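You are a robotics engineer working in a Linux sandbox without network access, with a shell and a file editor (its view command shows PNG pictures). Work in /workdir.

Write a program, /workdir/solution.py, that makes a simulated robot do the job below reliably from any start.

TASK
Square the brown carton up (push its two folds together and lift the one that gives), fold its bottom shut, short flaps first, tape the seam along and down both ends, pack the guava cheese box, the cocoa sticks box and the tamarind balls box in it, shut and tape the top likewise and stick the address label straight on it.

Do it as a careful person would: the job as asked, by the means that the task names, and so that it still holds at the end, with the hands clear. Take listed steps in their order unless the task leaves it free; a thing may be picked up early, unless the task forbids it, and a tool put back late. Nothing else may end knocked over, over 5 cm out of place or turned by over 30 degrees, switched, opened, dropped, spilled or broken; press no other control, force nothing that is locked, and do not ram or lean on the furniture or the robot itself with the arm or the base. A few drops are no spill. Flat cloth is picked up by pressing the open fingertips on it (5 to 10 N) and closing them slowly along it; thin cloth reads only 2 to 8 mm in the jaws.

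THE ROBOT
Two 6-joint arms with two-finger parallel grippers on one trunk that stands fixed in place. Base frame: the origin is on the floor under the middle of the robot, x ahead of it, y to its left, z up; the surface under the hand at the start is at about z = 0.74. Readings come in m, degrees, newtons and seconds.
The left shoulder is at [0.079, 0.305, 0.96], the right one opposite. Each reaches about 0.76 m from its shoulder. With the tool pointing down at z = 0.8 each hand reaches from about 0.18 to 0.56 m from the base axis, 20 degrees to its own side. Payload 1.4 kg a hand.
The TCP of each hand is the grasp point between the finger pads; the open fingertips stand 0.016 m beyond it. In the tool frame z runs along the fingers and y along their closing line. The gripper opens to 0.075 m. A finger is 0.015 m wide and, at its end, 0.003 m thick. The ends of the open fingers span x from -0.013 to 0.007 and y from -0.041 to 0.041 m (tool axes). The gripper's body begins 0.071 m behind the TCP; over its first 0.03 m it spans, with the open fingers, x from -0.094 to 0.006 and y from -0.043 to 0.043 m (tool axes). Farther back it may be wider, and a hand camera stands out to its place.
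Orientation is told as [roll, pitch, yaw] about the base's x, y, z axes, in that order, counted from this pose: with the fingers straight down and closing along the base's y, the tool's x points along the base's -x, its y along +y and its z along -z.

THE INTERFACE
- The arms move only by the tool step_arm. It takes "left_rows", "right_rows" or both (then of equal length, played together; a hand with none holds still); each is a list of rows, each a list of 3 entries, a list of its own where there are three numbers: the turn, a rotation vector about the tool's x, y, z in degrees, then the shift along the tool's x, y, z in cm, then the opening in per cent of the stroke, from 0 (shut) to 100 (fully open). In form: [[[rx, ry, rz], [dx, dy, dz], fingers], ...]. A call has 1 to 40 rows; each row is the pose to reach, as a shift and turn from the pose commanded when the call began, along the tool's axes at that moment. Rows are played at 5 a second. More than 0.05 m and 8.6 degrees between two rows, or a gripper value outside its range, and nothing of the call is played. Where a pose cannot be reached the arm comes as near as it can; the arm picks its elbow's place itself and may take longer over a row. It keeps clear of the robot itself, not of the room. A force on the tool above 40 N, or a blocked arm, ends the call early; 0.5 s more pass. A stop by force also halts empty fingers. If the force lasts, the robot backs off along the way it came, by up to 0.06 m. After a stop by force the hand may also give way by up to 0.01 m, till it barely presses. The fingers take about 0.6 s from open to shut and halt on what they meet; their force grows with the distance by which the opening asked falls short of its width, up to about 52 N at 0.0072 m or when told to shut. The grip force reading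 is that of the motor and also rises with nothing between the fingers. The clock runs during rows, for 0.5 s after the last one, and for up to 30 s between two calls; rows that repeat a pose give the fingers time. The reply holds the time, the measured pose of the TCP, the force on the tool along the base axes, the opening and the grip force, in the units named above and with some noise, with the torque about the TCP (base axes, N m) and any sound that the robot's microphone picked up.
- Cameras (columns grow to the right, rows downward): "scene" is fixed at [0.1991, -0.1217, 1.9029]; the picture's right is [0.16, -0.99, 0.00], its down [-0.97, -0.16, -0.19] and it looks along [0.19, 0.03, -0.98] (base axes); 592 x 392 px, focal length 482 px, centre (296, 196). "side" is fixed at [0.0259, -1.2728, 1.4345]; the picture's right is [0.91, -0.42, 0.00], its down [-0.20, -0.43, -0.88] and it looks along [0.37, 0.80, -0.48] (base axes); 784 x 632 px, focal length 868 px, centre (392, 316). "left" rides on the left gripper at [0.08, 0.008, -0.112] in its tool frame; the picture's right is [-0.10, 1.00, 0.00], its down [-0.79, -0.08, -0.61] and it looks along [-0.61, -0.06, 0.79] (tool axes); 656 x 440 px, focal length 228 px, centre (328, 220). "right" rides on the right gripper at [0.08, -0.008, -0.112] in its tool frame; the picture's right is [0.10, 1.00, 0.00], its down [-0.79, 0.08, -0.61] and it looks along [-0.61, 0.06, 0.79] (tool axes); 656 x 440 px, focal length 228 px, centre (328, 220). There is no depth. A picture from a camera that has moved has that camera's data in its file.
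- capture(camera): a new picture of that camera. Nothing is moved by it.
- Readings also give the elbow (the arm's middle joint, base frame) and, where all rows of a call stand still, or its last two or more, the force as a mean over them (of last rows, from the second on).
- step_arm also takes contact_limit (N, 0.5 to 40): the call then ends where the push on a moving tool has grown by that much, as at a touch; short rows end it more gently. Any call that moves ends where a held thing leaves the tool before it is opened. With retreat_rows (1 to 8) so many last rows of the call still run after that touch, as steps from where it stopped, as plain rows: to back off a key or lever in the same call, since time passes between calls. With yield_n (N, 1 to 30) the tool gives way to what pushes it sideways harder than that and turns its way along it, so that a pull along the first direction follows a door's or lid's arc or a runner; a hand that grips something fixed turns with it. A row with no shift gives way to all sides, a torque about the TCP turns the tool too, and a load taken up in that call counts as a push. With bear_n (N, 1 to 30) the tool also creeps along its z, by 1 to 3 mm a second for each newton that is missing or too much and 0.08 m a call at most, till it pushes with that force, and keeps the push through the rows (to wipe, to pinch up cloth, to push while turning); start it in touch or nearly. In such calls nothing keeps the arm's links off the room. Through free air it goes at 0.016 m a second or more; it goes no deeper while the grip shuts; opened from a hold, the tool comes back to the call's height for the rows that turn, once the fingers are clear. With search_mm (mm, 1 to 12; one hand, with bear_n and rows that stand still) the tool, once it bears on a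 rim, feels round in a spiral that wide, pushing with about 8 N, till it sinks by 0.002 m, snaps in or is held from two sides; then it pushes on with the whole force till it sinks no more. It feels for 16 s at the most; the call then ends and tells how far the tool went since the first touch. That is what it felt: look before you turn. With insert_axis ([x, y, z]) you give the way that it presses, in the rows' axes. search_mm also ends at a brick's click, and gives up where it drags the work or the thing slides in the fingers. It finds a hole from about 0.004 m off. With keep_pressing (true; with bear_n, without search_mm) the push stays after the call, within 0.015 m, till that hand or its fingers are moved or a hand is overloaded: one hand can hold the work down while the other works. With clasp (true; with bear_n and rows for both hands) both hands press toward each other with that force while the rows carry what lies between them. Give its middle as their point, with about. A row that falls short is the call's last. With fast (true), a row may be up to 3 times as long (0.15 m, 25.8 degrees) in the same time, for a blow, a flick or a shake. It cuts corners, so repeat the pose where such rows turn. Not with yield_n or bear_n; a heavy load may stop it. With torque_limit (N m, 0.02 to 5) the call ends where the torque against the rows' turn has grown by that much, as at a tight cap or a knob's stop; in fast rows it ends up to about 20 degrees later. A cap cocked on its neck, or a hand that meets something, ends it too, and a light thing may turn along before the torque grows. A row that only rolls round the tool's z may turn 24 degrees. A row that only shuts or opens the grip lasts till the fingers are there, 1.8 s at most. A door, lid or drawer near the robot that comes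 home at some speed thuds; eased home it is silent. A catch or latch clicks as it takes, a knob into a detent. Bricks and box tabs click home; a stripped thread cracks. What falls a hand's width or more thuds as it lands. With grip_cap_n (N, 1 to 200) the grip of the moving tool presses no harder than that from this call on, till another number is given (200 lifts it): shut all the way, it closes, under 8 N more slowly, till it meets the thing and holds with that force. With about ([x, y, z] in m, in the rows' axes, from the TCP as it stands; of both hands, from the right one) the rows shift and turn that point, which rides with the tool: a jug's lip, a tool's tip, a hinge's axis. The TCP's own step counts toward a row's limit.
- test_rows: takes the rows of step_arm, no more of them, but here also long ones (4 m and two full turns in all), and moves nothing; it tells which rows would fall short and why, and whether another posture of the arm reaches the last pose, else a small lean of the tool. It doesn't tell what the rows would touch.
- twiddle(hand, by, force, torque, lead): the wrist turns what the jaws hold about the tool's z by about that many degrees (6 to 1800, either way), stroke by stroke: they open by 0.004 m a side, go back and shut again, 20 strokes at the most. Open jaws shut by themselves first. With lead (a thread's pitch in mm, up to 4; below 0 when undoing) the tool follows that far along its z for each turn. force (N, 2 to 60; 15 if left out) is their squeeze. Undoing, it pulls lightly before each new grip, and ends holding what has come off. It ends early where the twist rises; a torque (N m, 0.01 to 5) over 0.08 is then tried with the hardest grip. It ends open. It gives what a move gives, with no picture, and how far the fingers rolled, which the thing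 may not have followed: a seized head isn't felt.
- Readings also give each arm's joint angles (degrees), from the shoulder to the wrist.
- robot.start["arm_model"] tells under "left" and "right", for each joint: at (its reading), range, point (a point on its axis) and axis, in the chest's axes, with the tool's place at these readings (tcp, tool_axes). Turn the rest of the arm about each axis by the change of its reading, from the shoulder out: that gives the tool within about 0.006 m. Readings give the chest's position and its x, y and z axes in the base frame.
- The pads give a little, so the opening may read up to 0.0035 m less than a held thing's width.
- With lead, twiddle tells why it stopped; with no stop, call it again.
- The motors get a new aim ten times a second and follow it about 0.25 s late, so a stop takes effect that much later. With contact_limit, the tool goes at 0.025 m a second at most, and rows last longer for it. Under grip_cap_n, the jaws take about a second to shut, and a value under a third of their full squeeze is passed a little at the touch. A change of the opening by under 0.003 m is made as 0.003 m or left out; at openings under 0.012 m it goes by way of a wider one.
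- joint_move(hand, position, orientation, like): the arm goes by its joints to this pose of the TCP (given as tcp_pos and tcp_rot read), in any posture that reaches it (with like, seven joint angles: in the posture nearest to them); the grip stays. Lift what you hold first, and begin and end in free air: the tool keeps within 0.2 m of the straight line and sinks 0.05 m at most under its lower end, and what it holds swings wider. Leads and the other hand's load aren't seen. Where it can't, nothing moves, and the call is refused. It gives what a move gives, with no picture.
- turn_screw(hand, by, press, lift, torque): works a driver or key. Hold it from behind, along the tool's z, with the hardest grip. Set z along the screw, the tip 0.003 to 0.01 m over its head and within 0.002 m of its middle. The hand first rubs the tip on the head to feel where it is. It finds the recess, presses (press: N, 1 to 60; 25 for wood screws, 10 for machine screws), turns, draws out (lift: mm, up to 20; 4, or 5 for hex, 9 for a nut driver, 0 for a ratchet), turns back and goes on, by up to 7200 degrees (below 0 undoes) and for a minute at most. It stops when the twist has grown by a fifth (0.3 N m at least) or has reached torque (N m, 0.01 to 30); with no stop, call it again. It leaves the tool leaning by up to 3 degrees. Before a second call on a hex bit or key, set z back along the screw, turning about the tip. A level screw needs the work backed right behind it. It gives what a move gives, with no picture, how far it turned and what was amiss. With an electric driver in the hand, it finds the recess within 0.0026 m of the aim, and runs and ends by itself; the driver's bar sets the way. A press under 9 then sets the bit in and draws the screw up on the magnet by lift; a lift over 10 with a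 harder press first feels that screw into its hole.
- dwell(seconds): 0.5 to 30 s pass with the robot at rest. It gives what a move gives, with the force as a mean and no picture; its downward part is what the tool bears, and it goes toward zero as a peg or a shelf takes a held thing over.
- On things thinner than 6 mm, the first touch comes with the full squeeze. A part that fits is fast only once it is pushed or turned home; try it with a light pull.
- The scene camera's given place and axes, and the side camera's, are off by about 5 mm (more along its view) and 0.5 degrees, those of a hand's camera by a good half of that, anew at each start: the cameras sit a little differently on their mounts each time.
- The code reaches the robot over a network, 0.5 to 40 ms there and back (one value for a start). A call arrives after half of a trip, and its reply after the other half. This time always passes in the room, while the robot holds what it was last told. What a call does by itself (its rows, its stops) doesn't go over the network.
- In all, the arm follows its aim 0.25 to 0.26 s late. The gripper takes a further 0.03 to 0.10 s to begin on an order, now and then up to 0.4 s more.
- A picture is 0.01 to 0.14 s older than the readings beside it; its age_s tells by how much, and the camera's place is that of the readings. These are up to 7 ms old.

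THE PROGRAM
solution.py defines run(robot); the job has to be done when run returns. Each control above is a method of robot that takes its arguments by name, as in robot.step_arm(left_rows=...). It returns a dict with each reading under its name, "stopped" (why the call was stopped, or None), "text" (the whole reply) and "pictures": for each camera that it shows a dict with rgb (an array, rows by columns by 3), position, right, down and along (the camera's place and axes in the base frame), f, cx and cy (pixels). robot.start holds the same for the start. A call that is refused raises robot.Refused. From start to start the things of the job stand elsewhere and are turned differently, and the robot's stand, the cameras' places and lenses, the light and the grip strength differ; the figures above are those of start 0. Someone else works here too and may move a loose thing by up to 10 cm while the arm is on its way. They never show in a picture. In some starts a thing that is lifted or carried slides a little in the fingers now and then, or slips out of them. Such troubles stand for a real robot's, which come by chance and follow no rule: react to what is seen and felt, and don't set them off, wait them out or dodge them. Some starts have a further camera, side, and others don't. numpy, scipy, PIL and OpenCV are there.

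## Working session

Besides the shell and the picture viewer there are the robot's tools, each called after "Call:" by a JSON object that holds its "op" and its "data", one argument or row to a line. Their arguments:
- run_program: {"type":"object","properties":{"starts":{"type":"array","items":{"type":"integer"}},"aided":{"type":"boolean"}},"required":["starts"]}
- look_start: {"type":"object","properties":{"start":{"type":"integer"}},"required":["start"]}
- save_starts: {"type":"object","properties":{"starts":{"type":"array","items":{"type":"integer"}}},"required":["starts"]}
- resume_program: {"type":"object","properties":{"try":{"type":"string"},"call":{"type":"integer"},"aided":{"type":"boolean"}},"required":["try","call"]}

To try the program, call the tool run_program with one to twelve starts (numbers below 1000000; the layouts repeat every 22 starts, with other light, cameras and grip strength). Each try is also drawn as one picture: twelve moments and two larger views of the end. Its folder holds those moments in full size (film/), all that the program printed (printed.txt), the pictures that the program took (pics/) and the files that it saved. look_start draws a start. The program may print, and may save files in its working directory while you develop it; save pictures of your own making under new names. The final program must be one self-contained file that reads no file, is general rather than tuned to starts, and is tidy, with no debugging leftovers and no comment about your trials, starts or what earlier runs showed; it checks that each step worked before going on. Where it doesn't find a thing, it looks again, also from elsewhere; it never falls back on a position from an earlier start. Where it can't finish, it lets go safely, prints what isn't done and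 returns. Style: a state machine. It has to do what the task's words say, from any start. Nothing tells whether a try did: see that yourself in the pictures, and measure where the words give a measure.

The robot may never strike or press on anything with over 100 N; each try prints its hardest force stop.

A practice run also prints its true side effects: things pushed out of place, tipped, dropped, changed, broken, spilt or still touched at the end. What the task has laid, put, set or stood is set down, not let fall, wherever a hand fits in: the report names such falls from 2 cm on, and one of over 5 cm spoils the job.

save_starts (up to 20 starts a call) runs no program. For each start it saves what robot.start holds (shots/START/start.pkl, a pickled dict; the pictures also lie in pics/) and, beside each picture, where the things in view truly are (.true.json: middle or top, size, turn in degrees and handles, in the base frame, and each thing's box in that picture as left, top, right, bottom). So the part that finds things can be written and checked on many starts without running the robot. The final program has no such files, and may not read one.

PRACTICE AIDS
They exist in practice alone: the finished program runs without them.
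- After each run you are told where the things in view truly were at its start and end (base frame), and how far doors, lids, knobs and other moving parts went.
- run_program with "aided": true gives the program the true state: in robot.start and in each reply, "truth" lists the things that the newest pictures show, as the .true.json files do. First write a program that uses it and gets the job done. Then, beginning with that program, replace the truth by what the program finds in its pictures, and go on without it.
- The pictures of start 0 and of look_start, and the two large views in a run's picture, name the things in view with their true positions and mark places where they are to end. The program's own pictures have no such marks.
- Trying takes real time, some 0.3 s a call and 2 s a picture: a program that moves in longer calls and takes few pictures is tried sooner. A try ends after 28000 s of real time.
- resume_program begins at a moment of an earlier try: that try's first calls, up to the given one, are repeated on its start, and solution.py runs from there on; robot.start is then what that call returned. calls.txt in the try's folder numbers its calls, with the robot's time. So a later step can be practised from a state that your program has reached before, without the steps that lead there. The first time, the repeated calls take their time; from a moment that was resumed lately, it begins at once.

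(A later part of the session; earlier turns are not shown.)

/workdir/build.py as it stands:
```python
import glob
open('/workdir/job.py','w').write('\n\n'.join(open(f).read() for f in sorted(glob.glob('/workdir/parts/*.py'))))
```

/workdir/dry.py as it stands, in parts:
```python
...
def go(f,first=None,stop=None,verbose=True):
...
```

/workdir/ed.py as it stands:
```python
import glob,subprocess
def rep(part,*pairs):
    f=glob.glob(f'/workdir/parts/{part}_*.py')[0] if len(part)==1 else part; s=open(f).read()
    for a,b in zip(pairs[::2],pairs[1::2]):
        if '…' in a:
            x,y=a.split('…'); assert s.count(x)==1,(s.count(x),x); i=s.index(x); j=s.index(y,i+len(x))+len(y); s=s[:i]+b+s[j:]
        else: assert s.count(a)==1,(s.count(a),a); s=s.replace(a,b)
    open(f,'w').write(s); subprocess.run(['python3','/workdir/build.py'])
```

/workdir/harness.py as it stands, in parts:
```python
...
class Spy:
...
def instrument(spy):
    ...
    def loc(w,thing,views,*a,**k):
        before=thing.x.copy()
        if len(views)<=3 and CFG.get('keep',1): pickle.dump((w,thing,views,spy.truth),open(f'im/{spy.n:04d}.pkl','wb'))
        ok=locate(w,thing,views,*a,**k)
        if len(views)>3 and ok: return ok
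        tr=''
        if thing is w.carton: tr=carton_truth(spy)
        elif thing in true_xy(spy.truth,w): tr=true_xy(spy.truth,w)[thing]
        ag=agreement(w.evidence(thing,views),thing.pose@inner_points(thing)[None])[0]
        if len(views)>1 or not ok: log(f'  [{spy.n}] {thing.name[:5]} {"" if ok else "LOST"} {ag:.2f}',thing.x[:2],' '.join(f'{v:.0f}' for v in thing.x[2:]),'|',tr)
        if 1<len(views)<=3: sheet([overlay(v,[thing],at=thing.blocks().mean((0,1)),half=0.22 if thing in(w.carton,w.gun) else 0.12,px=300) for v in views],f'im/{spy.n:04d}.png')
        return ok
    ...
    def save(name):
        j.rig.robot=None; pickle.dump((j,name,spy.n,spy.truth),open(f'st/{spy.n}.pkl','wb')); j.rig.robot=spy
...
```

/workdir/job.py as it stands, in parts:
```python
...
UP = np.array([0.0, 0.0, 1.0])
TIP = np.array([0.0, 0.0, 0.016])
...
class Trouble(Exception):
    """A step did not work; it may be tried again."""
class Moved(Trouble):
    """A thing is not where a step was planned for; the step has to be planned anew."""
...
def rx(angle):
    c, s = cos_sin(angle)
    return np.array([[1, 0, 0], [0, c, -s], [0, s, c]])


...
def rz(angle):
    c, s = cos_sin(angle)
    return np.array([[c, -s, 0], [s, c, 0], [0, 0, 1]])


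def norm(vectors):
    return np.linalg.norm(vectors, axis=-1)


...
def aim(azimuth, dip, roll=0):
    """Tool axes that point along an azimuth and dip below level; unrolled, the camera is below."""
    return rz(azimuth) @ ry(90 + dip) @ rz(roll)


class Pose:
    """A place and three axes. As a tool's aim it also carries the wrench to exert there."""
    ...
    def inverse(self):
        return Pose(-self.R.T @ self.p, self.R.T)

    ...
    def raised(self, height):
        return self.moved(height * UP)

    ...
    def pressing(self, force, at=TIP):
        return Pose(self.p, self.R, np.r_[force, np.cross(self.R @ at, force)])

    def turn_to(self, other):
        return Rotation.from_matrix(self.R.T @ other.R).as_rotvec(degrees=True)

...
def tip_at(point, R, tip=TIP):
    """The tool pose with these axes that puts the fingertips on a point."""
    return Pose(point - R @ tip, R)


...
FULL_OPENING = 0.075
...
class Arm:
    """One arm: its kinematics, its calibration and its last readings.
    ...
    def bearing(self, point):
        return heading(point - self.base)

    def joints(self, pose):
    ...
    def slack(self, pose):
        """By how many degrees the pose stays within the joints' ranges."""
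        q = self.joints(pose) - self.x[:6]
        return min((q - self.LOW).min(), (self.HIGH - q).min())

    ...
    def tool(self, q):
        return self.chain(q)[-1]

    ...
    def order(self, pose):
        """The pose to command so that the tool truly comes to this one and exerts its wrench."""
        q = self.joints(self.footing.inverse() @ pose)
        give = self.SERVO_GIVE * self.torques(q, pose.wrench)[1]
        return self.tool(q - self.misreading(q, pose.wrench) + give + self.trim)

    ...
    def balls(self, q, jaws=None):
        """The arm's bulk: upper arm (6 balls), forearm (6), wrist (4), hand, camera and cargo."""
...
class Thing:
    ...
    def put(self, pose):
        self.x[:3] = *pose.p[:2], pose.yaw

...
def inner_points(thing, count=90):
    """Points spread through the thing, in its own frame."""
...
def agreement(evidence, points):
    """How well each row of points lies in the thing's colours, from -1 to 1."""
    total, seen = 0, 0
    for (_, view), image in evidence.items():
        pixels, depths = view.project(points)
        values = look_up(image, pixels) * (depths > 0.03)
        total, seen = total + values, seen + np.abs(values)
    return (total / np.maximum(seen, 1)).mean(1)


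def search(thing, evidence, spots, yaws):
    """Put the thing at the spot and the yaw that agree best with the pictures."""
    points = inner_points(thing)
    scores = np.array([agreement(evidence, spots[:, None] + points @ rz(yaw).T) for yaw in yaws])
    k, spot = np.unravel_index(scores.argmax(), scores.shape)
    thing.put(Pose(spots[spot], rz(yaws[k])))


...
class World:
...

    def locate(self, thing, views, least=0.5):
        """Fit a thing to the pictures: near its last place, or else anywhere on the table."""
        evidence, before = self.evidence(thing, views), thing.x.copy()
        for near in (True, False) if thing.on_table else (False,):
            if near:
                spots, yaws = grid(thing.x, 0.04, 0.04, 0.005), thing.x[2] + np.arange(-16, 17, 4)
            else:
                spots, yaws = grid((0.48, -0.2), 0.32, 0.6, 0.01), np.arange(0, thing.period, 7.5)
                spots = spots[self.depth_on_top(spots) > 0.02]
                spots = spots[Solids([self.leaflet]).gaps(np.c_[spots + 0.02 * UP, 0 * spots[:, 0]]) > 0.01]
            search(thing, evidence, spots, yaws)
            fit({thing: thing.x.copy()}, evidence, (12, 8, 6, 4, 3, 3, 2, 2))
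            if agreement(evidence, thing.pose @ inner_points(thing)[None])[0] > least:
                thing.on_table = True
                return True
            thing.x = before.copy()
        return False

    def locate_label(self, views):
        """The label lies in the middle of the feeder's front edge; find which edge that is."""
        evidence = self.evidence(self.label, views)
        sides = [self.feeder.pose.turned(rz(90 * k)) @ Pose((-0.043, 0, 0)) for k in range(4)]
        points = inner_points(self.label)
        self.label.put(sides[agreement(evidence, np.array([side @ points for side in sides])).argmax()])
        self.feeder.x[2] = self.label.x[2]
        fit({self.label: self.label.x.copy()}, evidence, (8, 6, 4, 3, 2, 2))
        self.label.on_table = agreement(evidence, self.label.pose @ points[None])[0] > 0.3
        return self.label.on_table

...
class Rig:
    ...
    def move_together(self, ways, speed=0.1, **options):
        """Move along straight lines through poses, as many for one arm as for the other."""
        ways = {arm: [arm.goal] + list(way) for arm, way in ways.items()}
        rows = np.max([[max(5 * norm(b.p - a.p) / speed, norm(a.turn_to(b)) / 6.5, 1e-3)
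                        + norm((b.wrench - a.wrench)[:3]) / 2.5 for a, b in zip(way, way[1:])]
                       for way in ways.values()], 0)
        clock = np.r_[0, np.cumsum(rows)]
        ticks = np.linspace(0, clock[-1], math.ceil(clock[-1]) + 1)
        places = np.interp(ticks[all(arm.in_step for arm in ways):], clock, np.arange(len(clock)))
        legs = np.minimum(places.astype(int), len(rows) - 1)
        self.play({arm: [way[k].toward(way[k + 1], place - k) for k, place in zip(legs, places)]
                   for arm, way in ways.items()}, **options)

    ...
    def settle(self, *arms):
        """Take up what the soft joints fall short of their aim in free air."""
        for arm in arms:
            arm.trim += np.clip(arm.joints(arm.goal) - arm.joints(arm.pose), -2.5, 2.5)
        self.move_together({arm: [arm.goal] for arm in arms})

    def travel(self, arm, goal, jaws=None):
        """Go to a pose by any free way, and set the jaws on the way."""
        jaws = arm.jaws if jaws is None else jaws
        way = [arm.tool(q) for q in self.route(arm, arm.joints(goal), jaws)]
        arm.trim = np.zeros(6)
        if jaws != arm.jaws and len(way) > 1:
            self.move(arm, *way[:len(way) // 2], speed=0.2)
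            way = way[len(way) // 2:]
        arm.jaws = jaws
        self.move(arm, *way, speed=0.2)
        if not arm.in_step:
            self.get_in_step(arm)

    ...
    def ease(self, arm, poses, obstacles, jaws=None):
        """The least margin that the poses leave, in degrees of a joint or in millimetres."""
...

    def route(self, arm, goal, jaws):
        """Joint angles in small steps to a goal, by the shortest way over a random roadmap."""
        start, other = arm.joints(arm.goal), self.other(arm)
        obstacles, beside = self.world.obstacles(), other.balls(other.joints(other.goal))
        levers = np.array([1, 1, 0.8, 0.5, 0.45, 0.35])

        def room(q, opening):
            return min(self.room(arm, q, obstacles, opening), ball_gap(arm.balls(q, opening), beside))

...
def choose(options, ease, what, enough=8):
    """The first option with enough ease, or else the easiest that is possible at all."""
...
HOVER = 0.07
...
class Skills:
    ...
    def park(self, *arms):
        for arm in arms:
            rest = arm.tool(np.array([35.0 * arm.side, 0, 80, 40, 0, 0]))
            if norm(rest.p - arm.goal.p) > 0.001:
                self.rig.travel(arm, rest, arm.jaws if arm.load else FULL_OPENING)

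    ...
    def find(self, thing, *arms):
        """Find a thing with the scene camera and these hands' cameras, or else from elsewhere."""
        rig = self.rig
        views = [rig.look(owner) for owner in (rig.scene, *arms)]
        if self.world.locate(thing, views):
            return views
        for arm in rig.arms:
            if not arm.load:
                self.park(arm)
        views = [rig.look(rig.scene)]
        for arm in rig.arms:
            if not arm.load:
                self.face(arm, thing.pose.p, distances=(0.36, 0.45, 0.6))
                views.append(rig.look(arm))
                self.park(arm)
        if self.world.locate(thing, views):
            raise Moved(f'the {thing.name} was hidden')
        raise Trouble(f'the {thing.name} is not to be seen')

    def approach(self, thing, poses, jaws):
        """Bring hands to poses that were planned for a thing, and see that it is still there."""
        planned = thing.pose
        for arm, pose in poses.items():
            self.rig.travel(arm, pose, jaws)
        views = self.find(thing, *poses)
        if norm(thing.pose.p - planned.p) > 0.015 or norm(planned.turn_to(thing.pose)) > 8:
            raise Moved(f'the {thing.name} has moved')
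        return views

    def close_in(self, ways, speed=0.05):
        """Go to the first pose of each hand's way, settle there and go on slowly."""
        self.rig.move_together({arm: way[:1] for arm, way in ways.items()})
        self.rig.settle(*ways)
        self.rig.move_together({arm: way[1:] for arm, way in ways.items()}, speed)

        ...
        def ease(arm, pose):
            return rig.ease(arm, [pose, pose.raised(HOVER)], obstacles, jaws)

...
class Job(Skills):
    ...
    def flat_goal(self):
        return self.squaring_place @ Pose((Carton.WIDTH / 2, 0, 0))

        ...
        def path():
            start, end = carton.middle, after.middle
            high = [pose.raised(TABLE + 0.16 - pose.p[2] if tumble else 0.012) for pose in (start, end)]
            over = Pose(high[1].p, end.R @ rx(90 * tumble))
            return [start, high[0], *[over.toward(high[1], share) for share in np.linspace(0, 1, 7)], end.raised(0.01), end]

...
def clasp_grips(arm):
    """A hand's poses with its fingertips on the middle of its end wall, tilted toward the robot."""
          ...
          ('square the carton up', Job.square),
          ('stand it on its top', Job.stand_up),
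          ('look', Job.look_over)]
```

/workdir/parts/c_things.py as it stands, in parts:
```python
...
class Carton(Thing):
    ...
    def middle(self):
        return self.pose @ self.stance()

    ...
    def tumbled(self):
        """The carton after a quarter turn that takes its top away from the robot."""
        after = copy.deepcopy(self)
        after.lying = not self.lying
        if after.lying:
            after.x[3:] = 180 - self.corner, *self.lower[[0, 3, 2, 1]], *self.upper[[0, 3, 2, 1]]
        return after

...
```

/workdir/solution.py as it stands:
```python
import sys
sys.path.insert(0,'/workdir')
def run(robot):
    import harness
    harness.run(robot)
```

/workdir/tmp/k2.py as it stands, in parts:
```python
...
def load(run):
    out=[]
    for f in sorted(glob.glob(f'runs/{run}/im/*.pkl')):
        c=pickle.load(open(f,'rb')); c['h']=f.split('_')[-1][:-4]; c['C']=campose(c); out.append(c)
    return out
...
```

Call:
{"op": "run_program", "data": {
  "starts": [0,12],
  "aided": true
}}

```text
start 0: the program ran to its end; ended at 139 s after 98 calls; force stops 0; side effects: none; picture: runs/062_start0/film.png
truly, at the start (base frame, m): brown carton middle [0.417, -0.239, 0.742], turned -63.0 degrees; guava cheese box middle [0.467, -0.025, 0.756], turned -93.0 degrees; brown carton inside top [0.377, -0.259, 0.813], turned -63.0 degrees; cocoa sticks box middle [0.634, -0.162, 0.758], turned -8.0 degrees; tamarind balls box middle [0.324, -0.055, 0.759], turned 12.0 degrees; address label middle [0.603, 0.012, 0.815], turned -104.0 degrees; brown carton left bottom flap middle [0.327, -0.245, 0.748], turned to 0.0 degrees (shut 90.0, open 0.0); brown carton front bottom flap middle [0.34, -0.278, 0.742], turned to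 0.0 degrees (shut 90.0, open 0.0); brown carton left wall middle [0.401, -0.207, 0.748], turned to 2.0 degrees (shut 90.0, open 0.0); brown carton back bottom flap middle [0.405, -0.403, 0.751], turned to 0.0 degrees (shut 90.0, open 0.0); brown carton right bottom flap middle [0.424, -0.432, 0.744], turned to -0.0 degrees (shut 90.0, open 0.0); brown carton back wall middle [0.481, -0.363, 0.751], turned to 178.0 degrees (shut 90.0, open 0.0); brown carton left top flap middle [0.474, -0.17, 0.748], turned to 0.0 degrees (shut 90.0, open 0.0); brown carton front top flap middle [0.493, -0.199, 0.742], turned to 0.0 degrees (shut 90.0, open 0.0); brown carton back top flap middle [0.558, -0.323, 0.751], turned to 0.0 degrees (shut 90.0, open 0.0); brown carton right top flap middle [0.571, -0.356, 0.744], turned to -0.0 degrees (shut 90.0, open 0.0)
truly, at the end (base frame, m): guava cheese box middle [0.432, 0.126, 0.756], turned -60.0 degrees; brown carton inside top [0.317, -0.116, 0.813], turned -68.0 degrees; cocoa sticks box middle [0.634, -0.162, 0.758], turned -8.0 degrees; tamarind balls box middle [0.332, 0.106, 0.759], turned -31.0 degrees; address label middle [0.603, 0.012, 0.815], turned -104.0 degrees; brown carton back wall middle [0.41, -0.229, 0.751], turned to 178.0 degrees (shut 90.0, open 0.0); brown carton back bottom flap middle [0.33, -0.261, 0.751], turned to 0.0 degrees (shut 90.0, open 0.0); brown carton right wall middle [0.423, -0.262, 0.744], turned to 2.0 degrees (shut 90.0, open 0.0); brown carton back top flap middle [0.49, -0.197, 0.751], turned to 0.0 degrees (shut 90.0, open 0.0); brown carton left wall middle [0.345, -0.067, 0.748], turned to 2.0 degrees (shut 90.0, open 0.0); brown carton front bottom flap middle [0.278, -0.131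, 0.742], turned to 0.1 degrees (shut 90.0, open 0.0); brown carton right bottom flap middle [0.346, -0.292, 0.744], turned to -0.0 degrees (shut 90.0, open 0.0); brown carton front top flap middle [0.438, -0.067, 0.742], turned to 0.0 degrees (shut 90.0, open 0.0); brown carton right top flap middle [0.499, -0.231, 0.744], turned to -0.0 degrees (shut 90.0, open 0.0); brown carton left bottom flap middle [0.268, -0.097, 0.748], turned to 0.0 degrees (shut 90.0, open 0.0); brown carton left top flap middle [0.422, -0.036, 0.748], turned to 0.0 degrees (shut 90.0, open 0.0)
truly, parts that move: brown carton left bottom flap turns from 90 (shut) to 0 (open) degrees: 0 at the start, 0 to 0 on the way, 0 at the end; brown carton front bottom flap turns from 90 (shut) to 0 (open) degrees: 0 at the start, 0 to 0.1 on the way, 0.1 at the end; brown carton left wall turns from 90 (shut) to 0 (open) degrees: 2 at the start, 2 to 2 on the way, 2 at the end; brown carton back bottom flap turns from 90 (shut) to 0 (open) degrees: 0 at the start, 0 to 0 on the way, 0 at the end; brown carton right bottom flap turns from 90 (shut) to 0 (open) degrees: -0 at the start, -0 to -0 on the way, -0 at the end; brown carton back wall turns from 90 (shut) to 0 (open) degrees: 178 at the start, 178 to 178 on the way, 178 at the end; brown carton left top flap turns from 90 (shut) to 0 (open) degrees: 0 at the start, 0 to 0 on the way, 0 at the end; brown carton front top flap turns from 90 (shut) to 0 (open) degrees: 0 at the start, 0 to 0 on the way, 0 at the end

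start 12: the program ran to its end; ended at 302 s after 164 calls; force stops 0; side effects: none; picture: runs/062_start12/film.png
truly, at the start (base frame, m): brown carton middle [0.428, -0.217, 0.742], turned 172.0 degrees; guava cheese box middle [0.274, 0.069, 0.756], turned 112.0 degrees; brown carton inside top [0.434, -0.173, 0.813], turned 172.0 degrees; cocoa sticks box middle [0.53, 0.043, 0.758], turned -110.0 degrees; tamarind balls box middle [0.401, 0.091, 0.759], turned -72.0 degrees; address label middle [0.47, 0.216, 0.815], turned -74.0 degrees; brown carton back wall middle [0.289, -0.197, 0.751], turned to 178.0 degrees (shut 90.0, open 0.0); brown carton back bottom flap middle [0.302, -0.112, 0.751], turned to 0.0 degrees (shut 90.0, open 0.0); brown carton front bottom flap middle [0.44, -0.132, 0.742], turned to 0.0 degrees (shut 90.0, open 0.0); brown carton right bottom flap middle [0.266, -0.111, 0.744], turned to -0.0 degrees (shut 90.0, open 0.0); brown carton left wall middle [0.463, -0.222, 0.748], turned to 2.0 degrees (shut 90.0, open 0.0); brown carton left bottom flap middle [0.474, -0.14, 0.748], turned to 0.0 degrees (shut 90.0, open 0.0); brown carton back top flap middle [0.277, -0.283, 0.751], turned to 0.0 degrees (shut 90.0, open 0.0); brown carton front top flap middle [0.416, -0.303, 0.742], turned to 0.0 degrees (shut 90.0, open 0.0); brown carton right top flap middle [0.243, -0.274, 0.744], turned to -0.0 degrees (shut 90.0, open 0.0); brown carton left top flap middle [0.451, -0.304, 0.748], turned to 0.0 degrees (shut 90.0, open 0.0)
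truly, at the end (base frame, m): brown carton middle [0.428, -0.217, 0.742], turned 172.0 degrees; guava cheese box middle [0.27, 0.11, 0.756], turned 1.0 degrees; brown carton inside top [0.434, -0.173, 0.813], turned 172.0 degrees; cocoa sticks box middle [0.53, 0.043, 0.758], turned -110.0 degrees; tamarind balls box middle [0.386, 0.129, 0.759], turned -120.0 degrees; address label middle [0.47, 0.216, 0.815], turned -74.0 degrees; red tape gun middle [0.409, -0.518, 0.769], turned -5.0 degrees
truly, parts that move: brown carton back wall turns from 90 (shut) to 0 (open) degrees: 178 at the start, 178 to 178 on the way, 178 at the end; brown carton back bottom flap turns from 90 (shut) to 0 (open) degrees: 0 at the start, 0 to 0 on the way, 0 at the end; brown carton front bottom flap turns from 90 (shut) to 0 (open) degrees: 0 at the start, 0 to 0 on the way, 0 at the end; brown carton right bottom flap turns from 90 (shut) to 0 (open) degrees: -0 at the start, -0 to -0 on the way, -0 at the end; brown carton left wall turns from 90 (shut) to 0 (open) degrees: 2 at the start, 2 to 2 on the way, 2 at the end; brown carton left bottom flap turns from 90 (shut) to 0 (open) degrees: 0 at the start, 0 to 0 on the way, 0 at the end; brown carton back top flap turns from 90 (shut) to 0 (open) degrees: 0 at the start, 0 to 0 on the way, 0 at the end; brown carton front top flap turns from 90 (shut) to 0 (open) degrees: 0 at the start, 0 to 0 on the way, 0 at the end
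```

```bash
cd /workdir; cat > G <<'E'
#!/bin/bash
# logs of the last run(s)
r=$(ls runs | tail -1 | cut -d_ -f1); for d in runs/${1:-$r}_*; do echo "== $d"; cut -c1-${W:-190} $d/log.txt | grep -v "${X:-zzzz}" | tail -${N:-60}; done
E
chmod +x G; ./G
```

```text
== runs/062_start0
[0] t=0 survey the table
    tape(1,6,0.8) addr(-3,5,0.6) brow(1,5,1.0) guav(-2,4,0.5) coco(-0,8,0.3) tama(-2,4,0.6)
[47] t=80 lay out the work
[47] t=80 make room
  [52] tamar  0.76 [ 0.323 -0.052] 13 | [ 0.324 -0.055 12.   ]
  [65] tamar  0.81 [0.329 0.106] -30 | [  0.332   0.106 -31.   ]
  [69] guava  0.54 [ 0.466 -0.021] 87 | [  0.467  -0.025 -93.   ]
  [82] guava  0.56 [0.431 0.131] 121 | [  0.432   0.126 -60.   ]
[82] t=121 slide the flat carton into reach
  [87] brown  0.81 [ 0.45  -0.297] -62 2 0 0 0 0 0 0 0 0 | mid [ 0.449 -0.301  0.746] yaw None wall 2 botLFRB 0 0 -0 0 top 0 0 -0 0
  [95] brown  0.82 [ 0.383 -0.161] -68 2 0 0 0 0 0 0 0 0 | mid [ 0.384 -0.164  0.746] yaw None wall 2 botLFRB 0 0 -0 0 top 0 0 -0 0
   again: the carton has been moved
[95] t=139 slide the flat carton into reach
   REFUSED step_arm row 1 steps farther than a row can; nothing moved
   TROUBLE: step_arm was refused: row 1 steps farther than a row can; nothing moved ['slide_carton:1289', 'approach:1069', 'travel:920', 'move:899', 'move_together:895', 'play:877', 'call:85
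  [97] peek trouble mid [ 0.384 -0.164  0.746] yaw None wall 2 botLFRB 0 0 -0 0 top 0 0 -0 0 l err [ 1.  1. -0.] F [ 1.  0. -0.] r err [-7.  8. -3.] F [ 1. -0. -4.]
[97] t=139 end
== runs/062_start12
[0] t=0 survey the table
    tape(-0,0,-0.2) addr(1,-0,-0.3) brow(0,-1,-0.3) guav(0,-0,0.5) coco(0,-1,-0.4) tama(1,1,0.4)
[47] t=78 lay out the work
[47] t=78 make room
  [52] guava  0.97 [0.276 0.069] 112 | [  0.274   0.069 112.   ]
  [65] guava  0.99 [0.274 0.11 ] 1 | [0.27 0.11 1.  ]
  [71] tamar  0.73 [0.403 0.093] 108 | [  0.401   0.091 -72.   ]
  [84] tamar  0.75 [0.389 0.129] 60 | [   0.386    0.129 -120.   ]
  [90] cocoa LOST 0.37 [0.53  0.042] 70 | [   0.53     0.043 -110.   ]
  [99] cocoa  0.96 [0.531 0.045] 70 | [   0.53     0.043 -110.   ]
   again: the cocoa sticks box was hidden
[99] t=165 make room
  [103] cocoa LOST 0.35 [0.531 0.045] 70 | [   0.53     0.043 -110.   ]
  [112] cocoa  0.96 [0.531 0.044] 70 | [   0.53     0.043 -110.   ]
   again: the cocoa sticks box was hidden
[112] t=192 make room
  [116] cocoa LOST 0.34 [0.531 0.044] 70 | [   0.53     0.043 -110.   ]
  [125] cocoa  0.97 [0.531 0.045] 70 | [   0.53     0.043 -110.   ]
   again: the cocoa sticks box was hidden
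[125] t=220 make room
  [129] cocoa LOST 0.32 [0.531 0.045] 70 | [   0.53     0.043 -110.   ]
  [138] cocoa  0.97 [0.53  0.044] 70 | [   0.53     0.043 -110.   ]
   again: the cocoa sticks box was hidden
[138] t=247 make room
  [142] cocoa LOST 0.30 [0.53  0.044] 70 | [   0.53     0.043 -110.   ]
  [151] cocoa  0.99 [0.53  0.045] 70 | [   0.53     0.043 -110.   ]
   again: the cocoa sticks box was hidden
[151] t=274 make room
  [155] cocoa LOST 0.33 [0.53  0.045] 70 | [   0.53     0.043 -110.   ]
  [164] cocoa  0.96 [0.53  0.044] 70 | [   0.53     0.043 -110.   ]
   again: the cocoa sticks box was hidden
[164] t=302 end
```

```bash
cd /workdir && cat > M <<'E'
#!/usr/bin/env python3
# M run:n,n,... [run:n,...]  -> packs the harness pictures into tmp/a.png
import sys,glob
from PIL import Image,ImageDraw
ims=[]
for a in sys.argv[1:]:
    r,ns=a.split(':')
    for n in ns.split(','):
        for f in sorted(glob.glob(f'/workdir/runs/{r.replace("_","_start")}/im/'+(f'{int(n):04d}*.png' if n.isdigit() else f'*{n}.png'))):
            im=Image.open(f); ImageDraw.Draw(im).text((3,3),r+':'+f.split('/')[-1][:-4],fill=(255,255,0)); ims.append(im)
x=y=h=0; P=[]
for im in ims:
    if x+im.width>1800: x=0; y+=h; h=0
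    P.append((im,x,y)); x+=im.width; h=max(h,im.height)
out=Image.new('RGB',(max(x+im.width for im,x,_ in P),y+h))
for im,x,y in P: out.paste(im,(x,y))
out.save('/workdir/tmp/a.png')
E
chmod +x M; ./M 062_0:69,87,95 062_12:90,71,52
```

```text
(no output)
```

View /workdir/tmp/a.png

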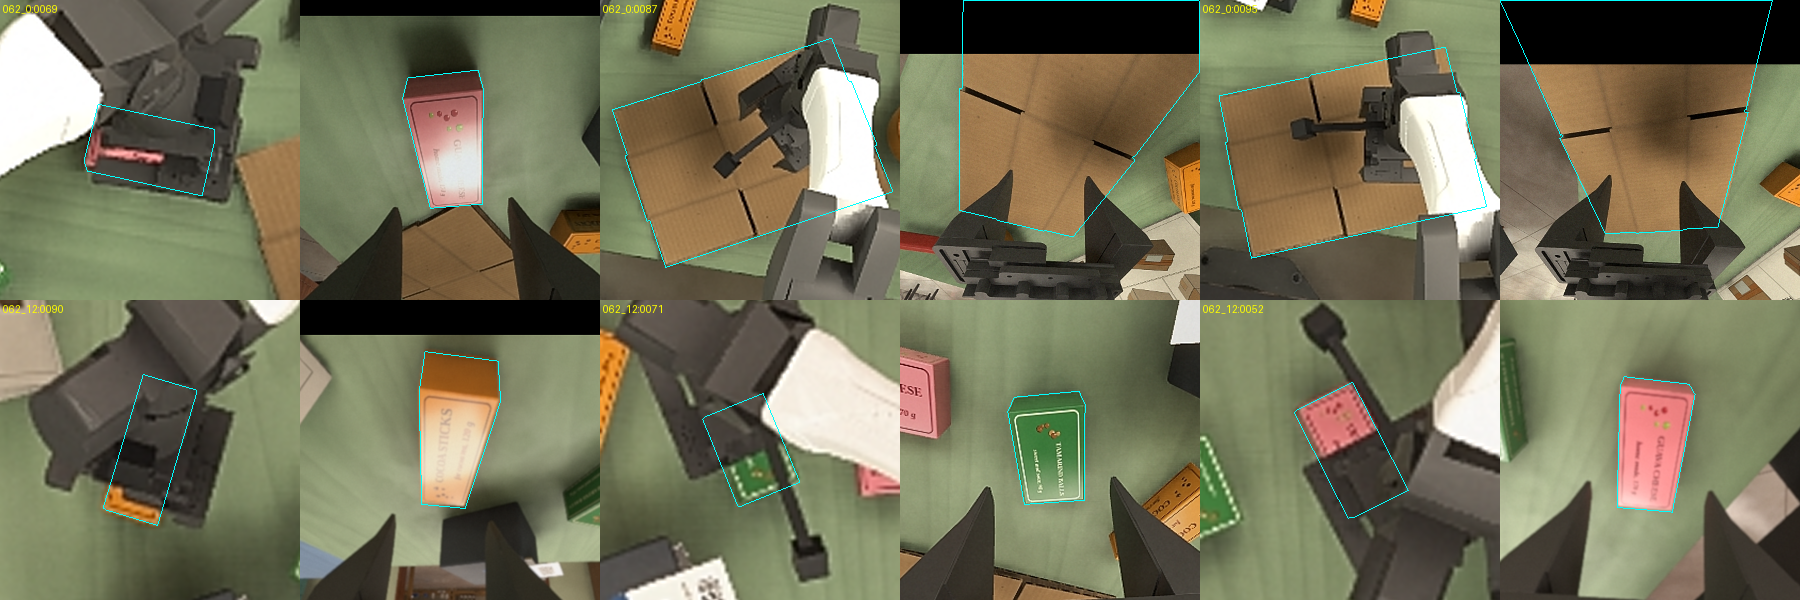

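```bash
cd /workdir && python3 - <<'E'
from ed import rep
rep('d','''    """How well each row of points lies in the thing's colours, from -1 to 1."""''','''    """How well each point of some rows of points lies in the thing's colours, from -1 to 1."""''',
'''    return (total / np.maximum(seen, 1)).mean(1)
''','''    return total / np.maximum(seen, 1)


def is_there(thing, evidence):
    """Whether the pictures speak for the thing's place, and little against it."""
    votes = agreement(evidence, thing.pose @ inner_points(thing)[None])
    return (votes > 0.2).mean() > max(0.25, 3 * (votes < -0.2).mean())
''','points @ rz(yaw).T) for yaw','points @ rz(yaw).T).mean(1) for yaw')
rep('e',', least=0.5)',')','agreement(evidence, thing.pose @ inner_points(thing)[None])[0] > least','is_there(thing, evidence)',
'for side in sides])).argmax()','for side in sides])).mean(1).argmax()','self.label.pose @ points[None])[0] > 0.3','self.label.pose @ points[None]).mean() > 0.3')
rep('f','''        places = np.interp(ticks[all(arm.in_step for arm in ways):], clock''','''        places = np.interp(ticks, clock''',
'arm.trim += np.clip(arm.joints(arm.goal) - arm.joints(arm.pose), -2.5, 2.5)','arm.trim = np.clip(arm.trim + arm.joints(arm.goal) - arm.joints(arm.pose), -2.5, 2.5)')
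rep('g','''        if self.world.locate(thing, views):
            raise Moved(f'the {thing.name} was hidden')
        raise Trouble(f'the {thing.name} is not to be seen')
''','''        if not self.world.locate(thing, views):
            raise Trouble(f'the {thing.name} is not to be seen')
        return views
''','''        views = self.find(thing, *poses)
''','''        self.find(thing, *poses)
''','''has moved')
        return views
''','''has moved')
        for arm, pose in poses.items():
            self.rig.travel(arm, pose, jaws)
''','''            rest = arm.tool(…FULL_OPENING)
''','''            self.rig.travel(arm, arm.tool(np.array([35.0 * arm.side, 0, 80, 40, 0, 0])), FULL_OPENING)
''')
rep('f','''        jaws = arm.jaws if jaws is None else jaws
        way =''','''        jaws = arm.jaws if jaws is None or arm.load else jaws
        if jaws == arm.jaws and np.allclose(arm.joints(goal), arm.joints(arm.goal), atol=0.01):
            return
        way =''')
rep('h','''        """Slide the flat carton under two…raise Moved('the carton has been moved')
''','''        """Slide the flat carton to where it is to be squared; it takes both hands to turn it."""
        carton, goal = self.carton, self.flat_goal
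        turn = carton.pose.turn_to(goal)[2]
        spot = self.turning_spot if abs(turn) > 10 else goal.p
        if norm(carton.pose.p - spot) > (0.03 if abs(turn) > 5 else 0.012):
            self.park(self.left)
            self.drag([{self.right: np.zeros(3)}], [Pose(spot, carton.pose.R)])
        elif abs(turn) > 5:
            rays = [rz(turn / 2 + swing)[:, 0] for swing in (0, 15, -15, 30, -30, 45)]
            ends = [ray / np.abs(ray / (0.145, 0.095, 1)).max() for ray in rays]
            self.drag([{self.left: -end, self.right: end} for end in ends],
                      [Pose(spot, rz(goal.yaw - turn * share)) for share in np.linspace(0.8, 0, 5)] + [goal])
        else:
            return
        raise Moved('the carton has been moved')

    def drag(self, options, path):
        """Slide the flat carton along a path; an option names the point that each hand bears on."""
        rig, carton = self.rig, self.carton
        obstacles = self.world.obstacles(but=[carton])

        def hands(option):
            points, dip = option
            tips = {arm: [pose @ (point + 0.008 * UP) for pose in [carton.pose] + path] for arm, point in points.items()}
            return {arm: [tip_at(tip, aim(-70, dip) if arm is self.left else aim(arm.bearing(tip), 80)) for tip in way]
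                    for arm, way in tips.items()}

        option = choose(itertools.product(options, (65, 55, 47)), lambda option: rig.joint_ease(hands(option), obstacles, 0),
                        'slide the flat carton')
        self.approach(carton, {arm: way[0].raised(HOVER) for arm, way in hands(option).items()}, 0)
        ways = hands(option)
        self.close_in({arm: [way[0].raised(0.015), way[0]] for arm, way in ways.items()}, 0.03)
        rig.move_together({arm: [pose.pressing(-6 * UP) for pose in way] for arm, way in ways.items()}, 0.06)
        rig.move_together({arm: [way[-1], way[-1].raised(HOVER)] for arm, way in ways.items()})
        carton.put(path[-1])
        self.find(carton, *ways)
''')
rep('f','''    def route(''','''    def joint_ease(self, ways, obstacles, jaws=None):
        """The least margin of ways that the arms go at the same time."""
        least = min(self.ease(arm, way, obstacles, jaws) for arm, way in ways.items())
        if least > 0 and len(ways) == 2:
            bulks = [[arm.balls(arm.joints(pose), jaws) for pose in way] for arm, way in ways.items()]
            least = min(least, 1000 * min(map(ball_gap, *bulks)))
        return least

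    def route(''')
rep('harness.py','[None])[0]','[None]).mean()')
E
cp runs/062_start0/st/47.pkl lay/0.pkl; cp runs/062_start12/st/47.pkl lay/12.pkl
cat > tmp/d1.py <<'E'
import sys; sys.path.insert(0,'/workdir')
import dry; from dev import *
j=dry.go('lay/6.pkl','lay out the work','stand it on its top',False); c=j.carton; print(c.x,c.middle.p)
O=j.world.obstacles([c]); e=c.tumbled(); e.put(j.bench)
for a in j.rig.arms:
    g=clasp_grips(a)[10 if a.side>0 else 42]
    for m in(c.middle,c.middle.raised(.08),e.middle.raised(.04),e.middle): print(a.joints(m@g).round(),round(j.rig.ease(a,[m@g],O,0.06),1))
E
python3 tmp/d1.py
```

```text
lay/6.pkl bench [ 0.425 -0.11 ] sq [ 0.425 -0.14 ] 122s 69 calls
[  0.425  -0.14  -94.     90.      0.      0.      0.      0.      0.      0.      0.      0.   ] [ 0.425 -0.14   0.814]
[ -31.   97.   92. -131.  -39.  119.] -43.9
[ -31.   80.  109. -131.  -39.  119.] -43.5
[-29.  20. 139. -47. -38.  72.] 34.1
[-29.  29. 140. -57. -38.  72.] 30.5
[ -20.  100.   79. -181.   55.  117.] -91.3
[ -20.   83.   97. -182.   55.  117.] -91.8
[-17.  25. 147. -54.  64.  80.] 21.9
[-17.  37. 146. -64.  64.  80.] 21.9
```

```bash
cd /workdir && python3 - <<'E'
from ed import rep
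rep('h','start, end = carton.middle, after.middle','start, end = Pose(carton.middle.p, carton.pose.R), Pose(after.middle.p, place.R @ rx(-90 * tumble))')
E
python3 dry.py lay/*.pkl 'lay out the work'
cat > R <<'E'
#!/bin/bash
# R try call [state] [stop] : set cfg for a resume
python3 -c "
import json,sys; a=sys.argv[1:]+['','']; json.dump({'resume':f'/workdir/runs/{a[0]}/st/{a[1]}.pkl','state':a[2],'stop':a[3]},open('/workdir/cfg.json','w'))" "$@"; ls /workdir/runs/$1/st/$2.pkl
E
chmod +x R; ./R 062_start0 95
```

```text
lay/0.pkl bench [ 0.405 -0.13 ] sq [ 0.395 -0.11 ] 141s 70 calls   ('approach:1083', 'left slack') -63.5   ('approach:1083', 'left room') -81.8   ('approach:1083', 'right slack') -105.3   ('approach:1083', 'right room') -70.7   ('clasp:1385', 'left slack') -63.5   ('clasp:1385', 'left room') -99.1   ('clasp:1385', 'right slack') -105.3   ('clasp:1385', 'right room') -93.7   ('clasp:1386', 'left slack') -56.8   ('clasp:1386', 'left room') -98.2   ('clasp:1386', 'right slack') -100.3   ('clasp:1386', 'right room') -93.7
lay/12.pkl bench [ 0.425 -0.13 ] sq [ 0.425 -0.11 ] 151s 82 calls   TROUBLE stand it on its top: there is no way to clasp the carton [('stand_up', 1392), ('clasp', 1376)]
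lay/14.pkl bench [ 0.425 -0.18 ] sq [ 0.365 -0.25 ] 162s 74 calls   ('approach:1083', 'arms') -8.7   ('drag:1326', 'arms') -8.7   ('square:1359', 'right slack') 0.3   ('approach:1083', 'left slack') -39.7   ('approach:1083', 'left room') -87.3   ('approach:1083', 'right slack') -102.3   ('approach:1083', 'right room') -102.0   ('clasp:1385', 'left slack') -39.7   ('clasp:1385', 'left room') -106.4   ('clasp:1385', 'right slack') -105.4   ('clasp:1385', 'right room') -124.2   ('clasp:1386', 'left slack') -32.0   ('clasp:1386', 'left room') -106.1   ('clasp:1386', 'right slack') -112.3   ('clasp:1386', 'right room') -124.2   ('clasp:1386', 'right step') -0.6
lay/6.pkl bench [ 0.425 -0.11 ] sq [ 0.425 -0.14 ] 162s 82 calls   ('approach:1083', 'left slack') -50.2   ('approach:1083', 'left room') -96.4   ('approach:1083', 'right slack') -96.9   ('approach:1083', 'right room') -68.9   ('clasp:1385', 'left slack') -50.2   ('clasp:1385', 'left room') -113.9   ('clasp:1385', 'right slack') -96.9   ('clasp:1385', 'right room') -92.6   ('clasp:1386', 'left slack') -43.4   ('clasp:1386', 'left room') -113.0   ('clasp:1386', 'right slack') -94.1   ('clasp:1386', 'right room') -92.6
/workdir/runs/062_start0/st/95.pkl
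```

Call:
{"op": "resume_program", "data": {
  "try": "062_start0",
  "call": 95,
  "aided": true
}}

```text
start 0: the program ran to its end; ended at 156 s after 13 calls; force stops 1, the hardest at 40 N; side effects: parcel back is still touched; parcel left is still touched; picture: runs/063_start0/film.png
truly, at the start (base frame, m): brown carton middle [0.417, -0.239, 0.742], turned -63.0 degrees; guava cheese box middle [0.467, -0.025, 0.756], turned -93.0 degrees; brown carton inside top [0.377, -0.259, 0.813], turned -63.0 degrees; cocoa sticks box middle [0.634, -0.162, 0.758], turned -8.0 degrees; tamarind balls box middle [0.324, -0.055, 0.759], turned 12.0 degrees; address label middle [0.603, 0.012, 0.815], turned -104.0 degrees; brown carton left bottom flap middle [0.327, -0.245, 0.748], turned to 0.0 degrees (shut 90.0, open 0.0); brown carton front bottom flap middle [0.34, -0.278, 0.742], turned to 0.0 degrees (shut 90.0, open 0.0); brown carton left wall middle [0.401, -0.207, 0.748], turned to 2.0 degrees (shut 90.0, open 0.0); brown carton back bottom flap middle [0.405, -0.403, 0.751], turned to 0.0 degrees (shut 90.0, open 0.0); brown carton right bottom flap middle [0.424, -0.432, 0.744], turned to -0.0 degrees (shut 90.0, open 0.0); brown carton back wall middle [0.481, -0.363, 0.751], turned to 178.0 degrees (shut 90.0, open 0.0); brown carton left top flap middle [0.474, -0.17, 0.748], turned to 0.0 degrees (shut 90.0, open 0.0); brown carton front top flap middle [0.493, -0.199, 0.742], turned to 0.0 degrees (shut 90.0, open 0.0); brown carton back top flap middle [0.558, -0.323, 0.751], turned to 0.0 degrees (shut 90.0, open 0.0); brown carton right top flap middle [0.571, -0.356, 0.744], turned to -0.0 degrees (shut 90.0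, open 0.0)
truly, at the end (base frame, m): brown carton middle [0.36, -0.099, 0.742], turned -69.0 degrees; guava cheese box middle [0.432, 0.126, 0.756], turned -60.0 degrees; brown carton inside top [0.318, -0.115, 0.813], turned -69.0 degrees; cocoa sticks box middle [0.634, -0.162, 0.758], turned -8.0 degrees; tamarind balls box middle [0.332, 0.106, 0.759], turned -31.0 degrees; address label middle [0.603, 0.012, 0.815], turned -104.0 degrees; brown carton left wall middle [0.347, -0.066, 0.748], turned to 2.0 degrees (shut 90.0, open 0.0); brown carton right wall middle [0.424, -0.262, 0.744], turned to 2.0 degrees (shut 90.0, open 0.0); brown carton right bottom flap middle [0.347, -0.292, 0.744], turned to -0.0 degrees (shut 90.0, open 0.0); brown carton left top flap middle [0.423, -0.036, 0.748], turned to 0.0 degrees (shut 90.0, open 0.0); brown carton back wall middle [0.411, -0.229, 0.751], turned to 178.0 degrees (shut 90.0, open 0.0); brown carton back bottom flap middle [0.33, -0.261, 0.751], turned to 0.0 degrees (shut 90.0, open 0.0); brown carton front top flap middle [0.44, -0.067, 0.742], turned to 0.0 degrees (shut 90.0, open 0.0); brown carton left bottom flap middle [0.27, -0.096, 0.748], turned to 0.0 degrees (shut 90.0, open 0.0); brown carton right top flap middle [0.5, -0.232, 0.744], turned to -0.0 degrees (shut 90.0, open 0.0); brown carton front bottom flap middle [0.279, -0.13, 0.742], turned to 0.1 degrees (shut 90.0, open 0.0)
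truly, parts that move: brown carton left bottom flap turns from 90 (shut) to 0 (open) degrees: 0 at the start, 0 to 0 on the way, 0 at the end; brown carton front bottom flap turns from 90 (shut) to 0 (open) degrees: 0 at the start, 0 to 0.1 on the way, 0.1 at the end; brown carton left wall turns from 90 (shut) to 0 (open) degrees: 2 at the start, 2 to 2 on the way, 2 at the end; brown carton back bottom flap turns from 90 (shut) to 0 (open) degrees: 0 at the start, 0 to 0 on the way, 0 at the end; brown carton right bottom flap turns from 90 (shut) to 0 (open) degrees: -0 at the start, -0 to -0 on the way, -0 at the end; brown carton back wall turns from 90 (shut) to 0 (open) degrees: 178 at the start, 178 to 178 on the way, 178 at the end; brown carton left top flap turns from 90 (shut) to 0 (open) degrees: 0 at the start, 0 to 0 on the way, 0 at the end; brown carton front top flap turns from 90 (shut) to 0 (open) degrees: 0 at the start, 0 to 0 on the way, 0 at the end
```

```bash
cd /workdir; ./G
```

```text
== runs/063_start0
[95] t=139 slide the flat carton into reach
  [102] brown  0.99 [ 0.384 -0.161] -68 2 0 0 0 0 0 0 0 0 | mid [ 0.384 -0.164  0.746] yaw -68.0 wall 2 botLFRB 0 0 -0 0 top 0 0 -0 0
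   [106] stopped in row 8 (left hand): the force on the tool passed its limit at 40 N (the readings are from after the stop); the commanded pose is now the measured one
   TROUBLE: a move was stopped: stopped in row 8 (left hand): the force on the tool passed its limit at 40 N (the readings are from after the stop); the commanded pose is now the measured on
  [108] peek trouble mid [ 0.385 -0.164  0.746] yaw -69.0 wall 2 botLFRB 0 0 -0 0 top 0 0 -0 nan l err [0. 0. 0.] F [ 1.  2. 16.] r err [0. 0. 0.] F [-1.  0.  8.]
[108] t=156 end
```

```bash
cd /workdir && ./M 063_0:102,108; python3 - <<'E'
from dev import *
j=pickle.load(open('runs/063_start0/st/108.pkl','rb'))[0]
for a in j.rig.arms: print(a.pose@TIP, j.carton.pose.inverse()@(a.pose@TIP), a.joints(a.pose),a.trim, a.x[:11])
print(j.turning_spot,j.flat_goal.p)
E
```

```text
[ 0.36  -0.015  0.748] [-0.145  0.033  0.008] [-43.486  41.875  99.002  22.001 -12.513  23.435] [ 0.066  0.179  0.165 -0.615 -0.201  0.223] [ 0.324  0.034  0.257  1.725  1.702  0.612  0.007 -0.003  0.002  0.412 -0.324]
[ 0.407 -0.309  0.75 ] [ 0.146 -0.034  0.01 ] [ -4.373  31.462 116.571  20.32    5.393   0.577] [-0.071 -0.014  0.288 -0.534  0.121 -0.266] [ 0.669  0.851  0.577 -2.567 -1.006  0.391 -0.004  0.003  0.001  0.066 -1.197]
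[ 0.39 -0.18  0.74] [ 0.39 -0.18  0.74]
```

View /workdir/tmp/a.png

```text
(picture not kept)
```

```bash
cd /workdir && cat >> dev.py <<'E'
def compliance(a,P,at=TIP):
    return np.array([(a.order(P.pressing(f,at))@at-a.order(P.pressing(-f,at))@at)/2*1e3 for f in np.eye(3)]).T
E
python3 - <<'E'
from dev import *
L,R=Arm('left'),Arm('right')
for a,p,opts in((L,(0.36,-0.015,0.748),[(-70,65),(-70,47),(-46,65),(-46,80),(-46,90),(-46,100),(-46,40)]),(R,(0.407,-0.309,0.748),[(0,80),(0,90),(0,100),(0,60)])):
    for az,d in opts:
        P=tip_at(np.array(p),aim(az,d)); C=compliance(a,P); print(a.name,az,d,round(a.slack(P)),'xx yy',C[0,0].round(2),C[1,1].round(2),'z row',C[2].round(2),'lock mu',(C[2,2]/norm(C[2,:2])).round(2))
E
grep -l "drag\|slide" runs/0*/solution.py | head -3; grep -h -i "drag" runs/0[0-5]*/log.txt runs/0[0-5]*/printed.txt 2>/dev/null | head
```

```text
left -70 65 68 xx yy 8.41 7.67 z row [ 2.86 -3.23  3.6 ] lock mu 0.83
left -70 47 48 xx yy 8.26 6.04 z row [ 3.8  -4.12  5.06] lock mu 0.9
left -46 65 66 xx yy 7.99 8.14 z row [ 3.11 -3.26  3.69] lock mu 0.82
left -46 80 52 xx yy 8.09 8.25 z row [ 1.7  -1.78  2.95] lock mu 1.2
left -46 90 34 xx yy 8.18 8.31 z row [ 0.59 -0.64  3.04] lock mu 3.48
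left -46 100 11 xx yy 7.27 7.34 z row [-0.27  0.27  3.42] lock mu 8.94
left -46 40 38 xx yy 6.85 6.92 z row [ 4.3  -4.51  6.24] lock mu 1.0
right 0 80 60 xx yy 10.36 5.68 z row [ 2.13 -0.06  1.89] lock mu 0.89
right 0 90 50 xx yy 10.14 5.68 z row [ 0.61 -0.03  2.  ] lock mu 3.3
right 0 100 34 xx yy 8.92 5.67 z row [-0.68 -0.02  2.42] lock mu 3.54
right 0 60 36 xx yy 9.42 5.69 z row [ 4.68 -0.11  3.  ] lock mu 0.64
```

```bash
cd /workdir && grep -n -i "KP\|compl\|def ff\|def push\|def press" rig.py kin.py body.py tmp/exp_long.py tmp/k?.py | head -20; cat tmp/exp_long.py | head -70
```

```text
from rig import *
def run(robot):
    g=Rig(robot,('039_start2',85))
    M=Pose([0.378,-0.1415,0.912],rz(-80))
    L=lambda a:poke(M,1,a,0.052,0,aim(-35,np.interp(a,[0,80],[45,33]),20)); R=lambda a:poke(M,3,a,np.interp(a,[0,50],[0.056,0.052]),0,aim(np.interp(a,[0,60],[75,88]),np.interp(a,[0,60],[50,63]),55))
    def arc(a,b,v=0.03): w=np.linspace(a,b,7); g.go(left=[L(a) for a in w],right=[R(a) for a in w],v=v)
    up=lambda P:Pose([*P.p[:2],1.012],P.R)
    g.go(left=swing('left',g.cmd['left'],up(L(-35)))+[L(-35)],right=swing('right',g.cmd['right'],up(R(-35)))+[R(-35)],gl=0,gr=0); a0=-35; g.snap('scene'); g.box()
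    for top,back in((15,None),(45,None),(90,None),(112,10)):
        arc(a0,top); g.snap('side'); g.box(top); log('   ',g.qerr('left').round(1),g.qerr('right').round(1),g.force); a0=top
        if back: arc(top,back,0.06); g.box('back'); a0=back
    g.go(left=g.cmd['left'].moved([-0.03,0.2,0.05]),right=g.cmd['right'].moved([0,-0.12,0.03])); g.snap('scene'); g.box()
```

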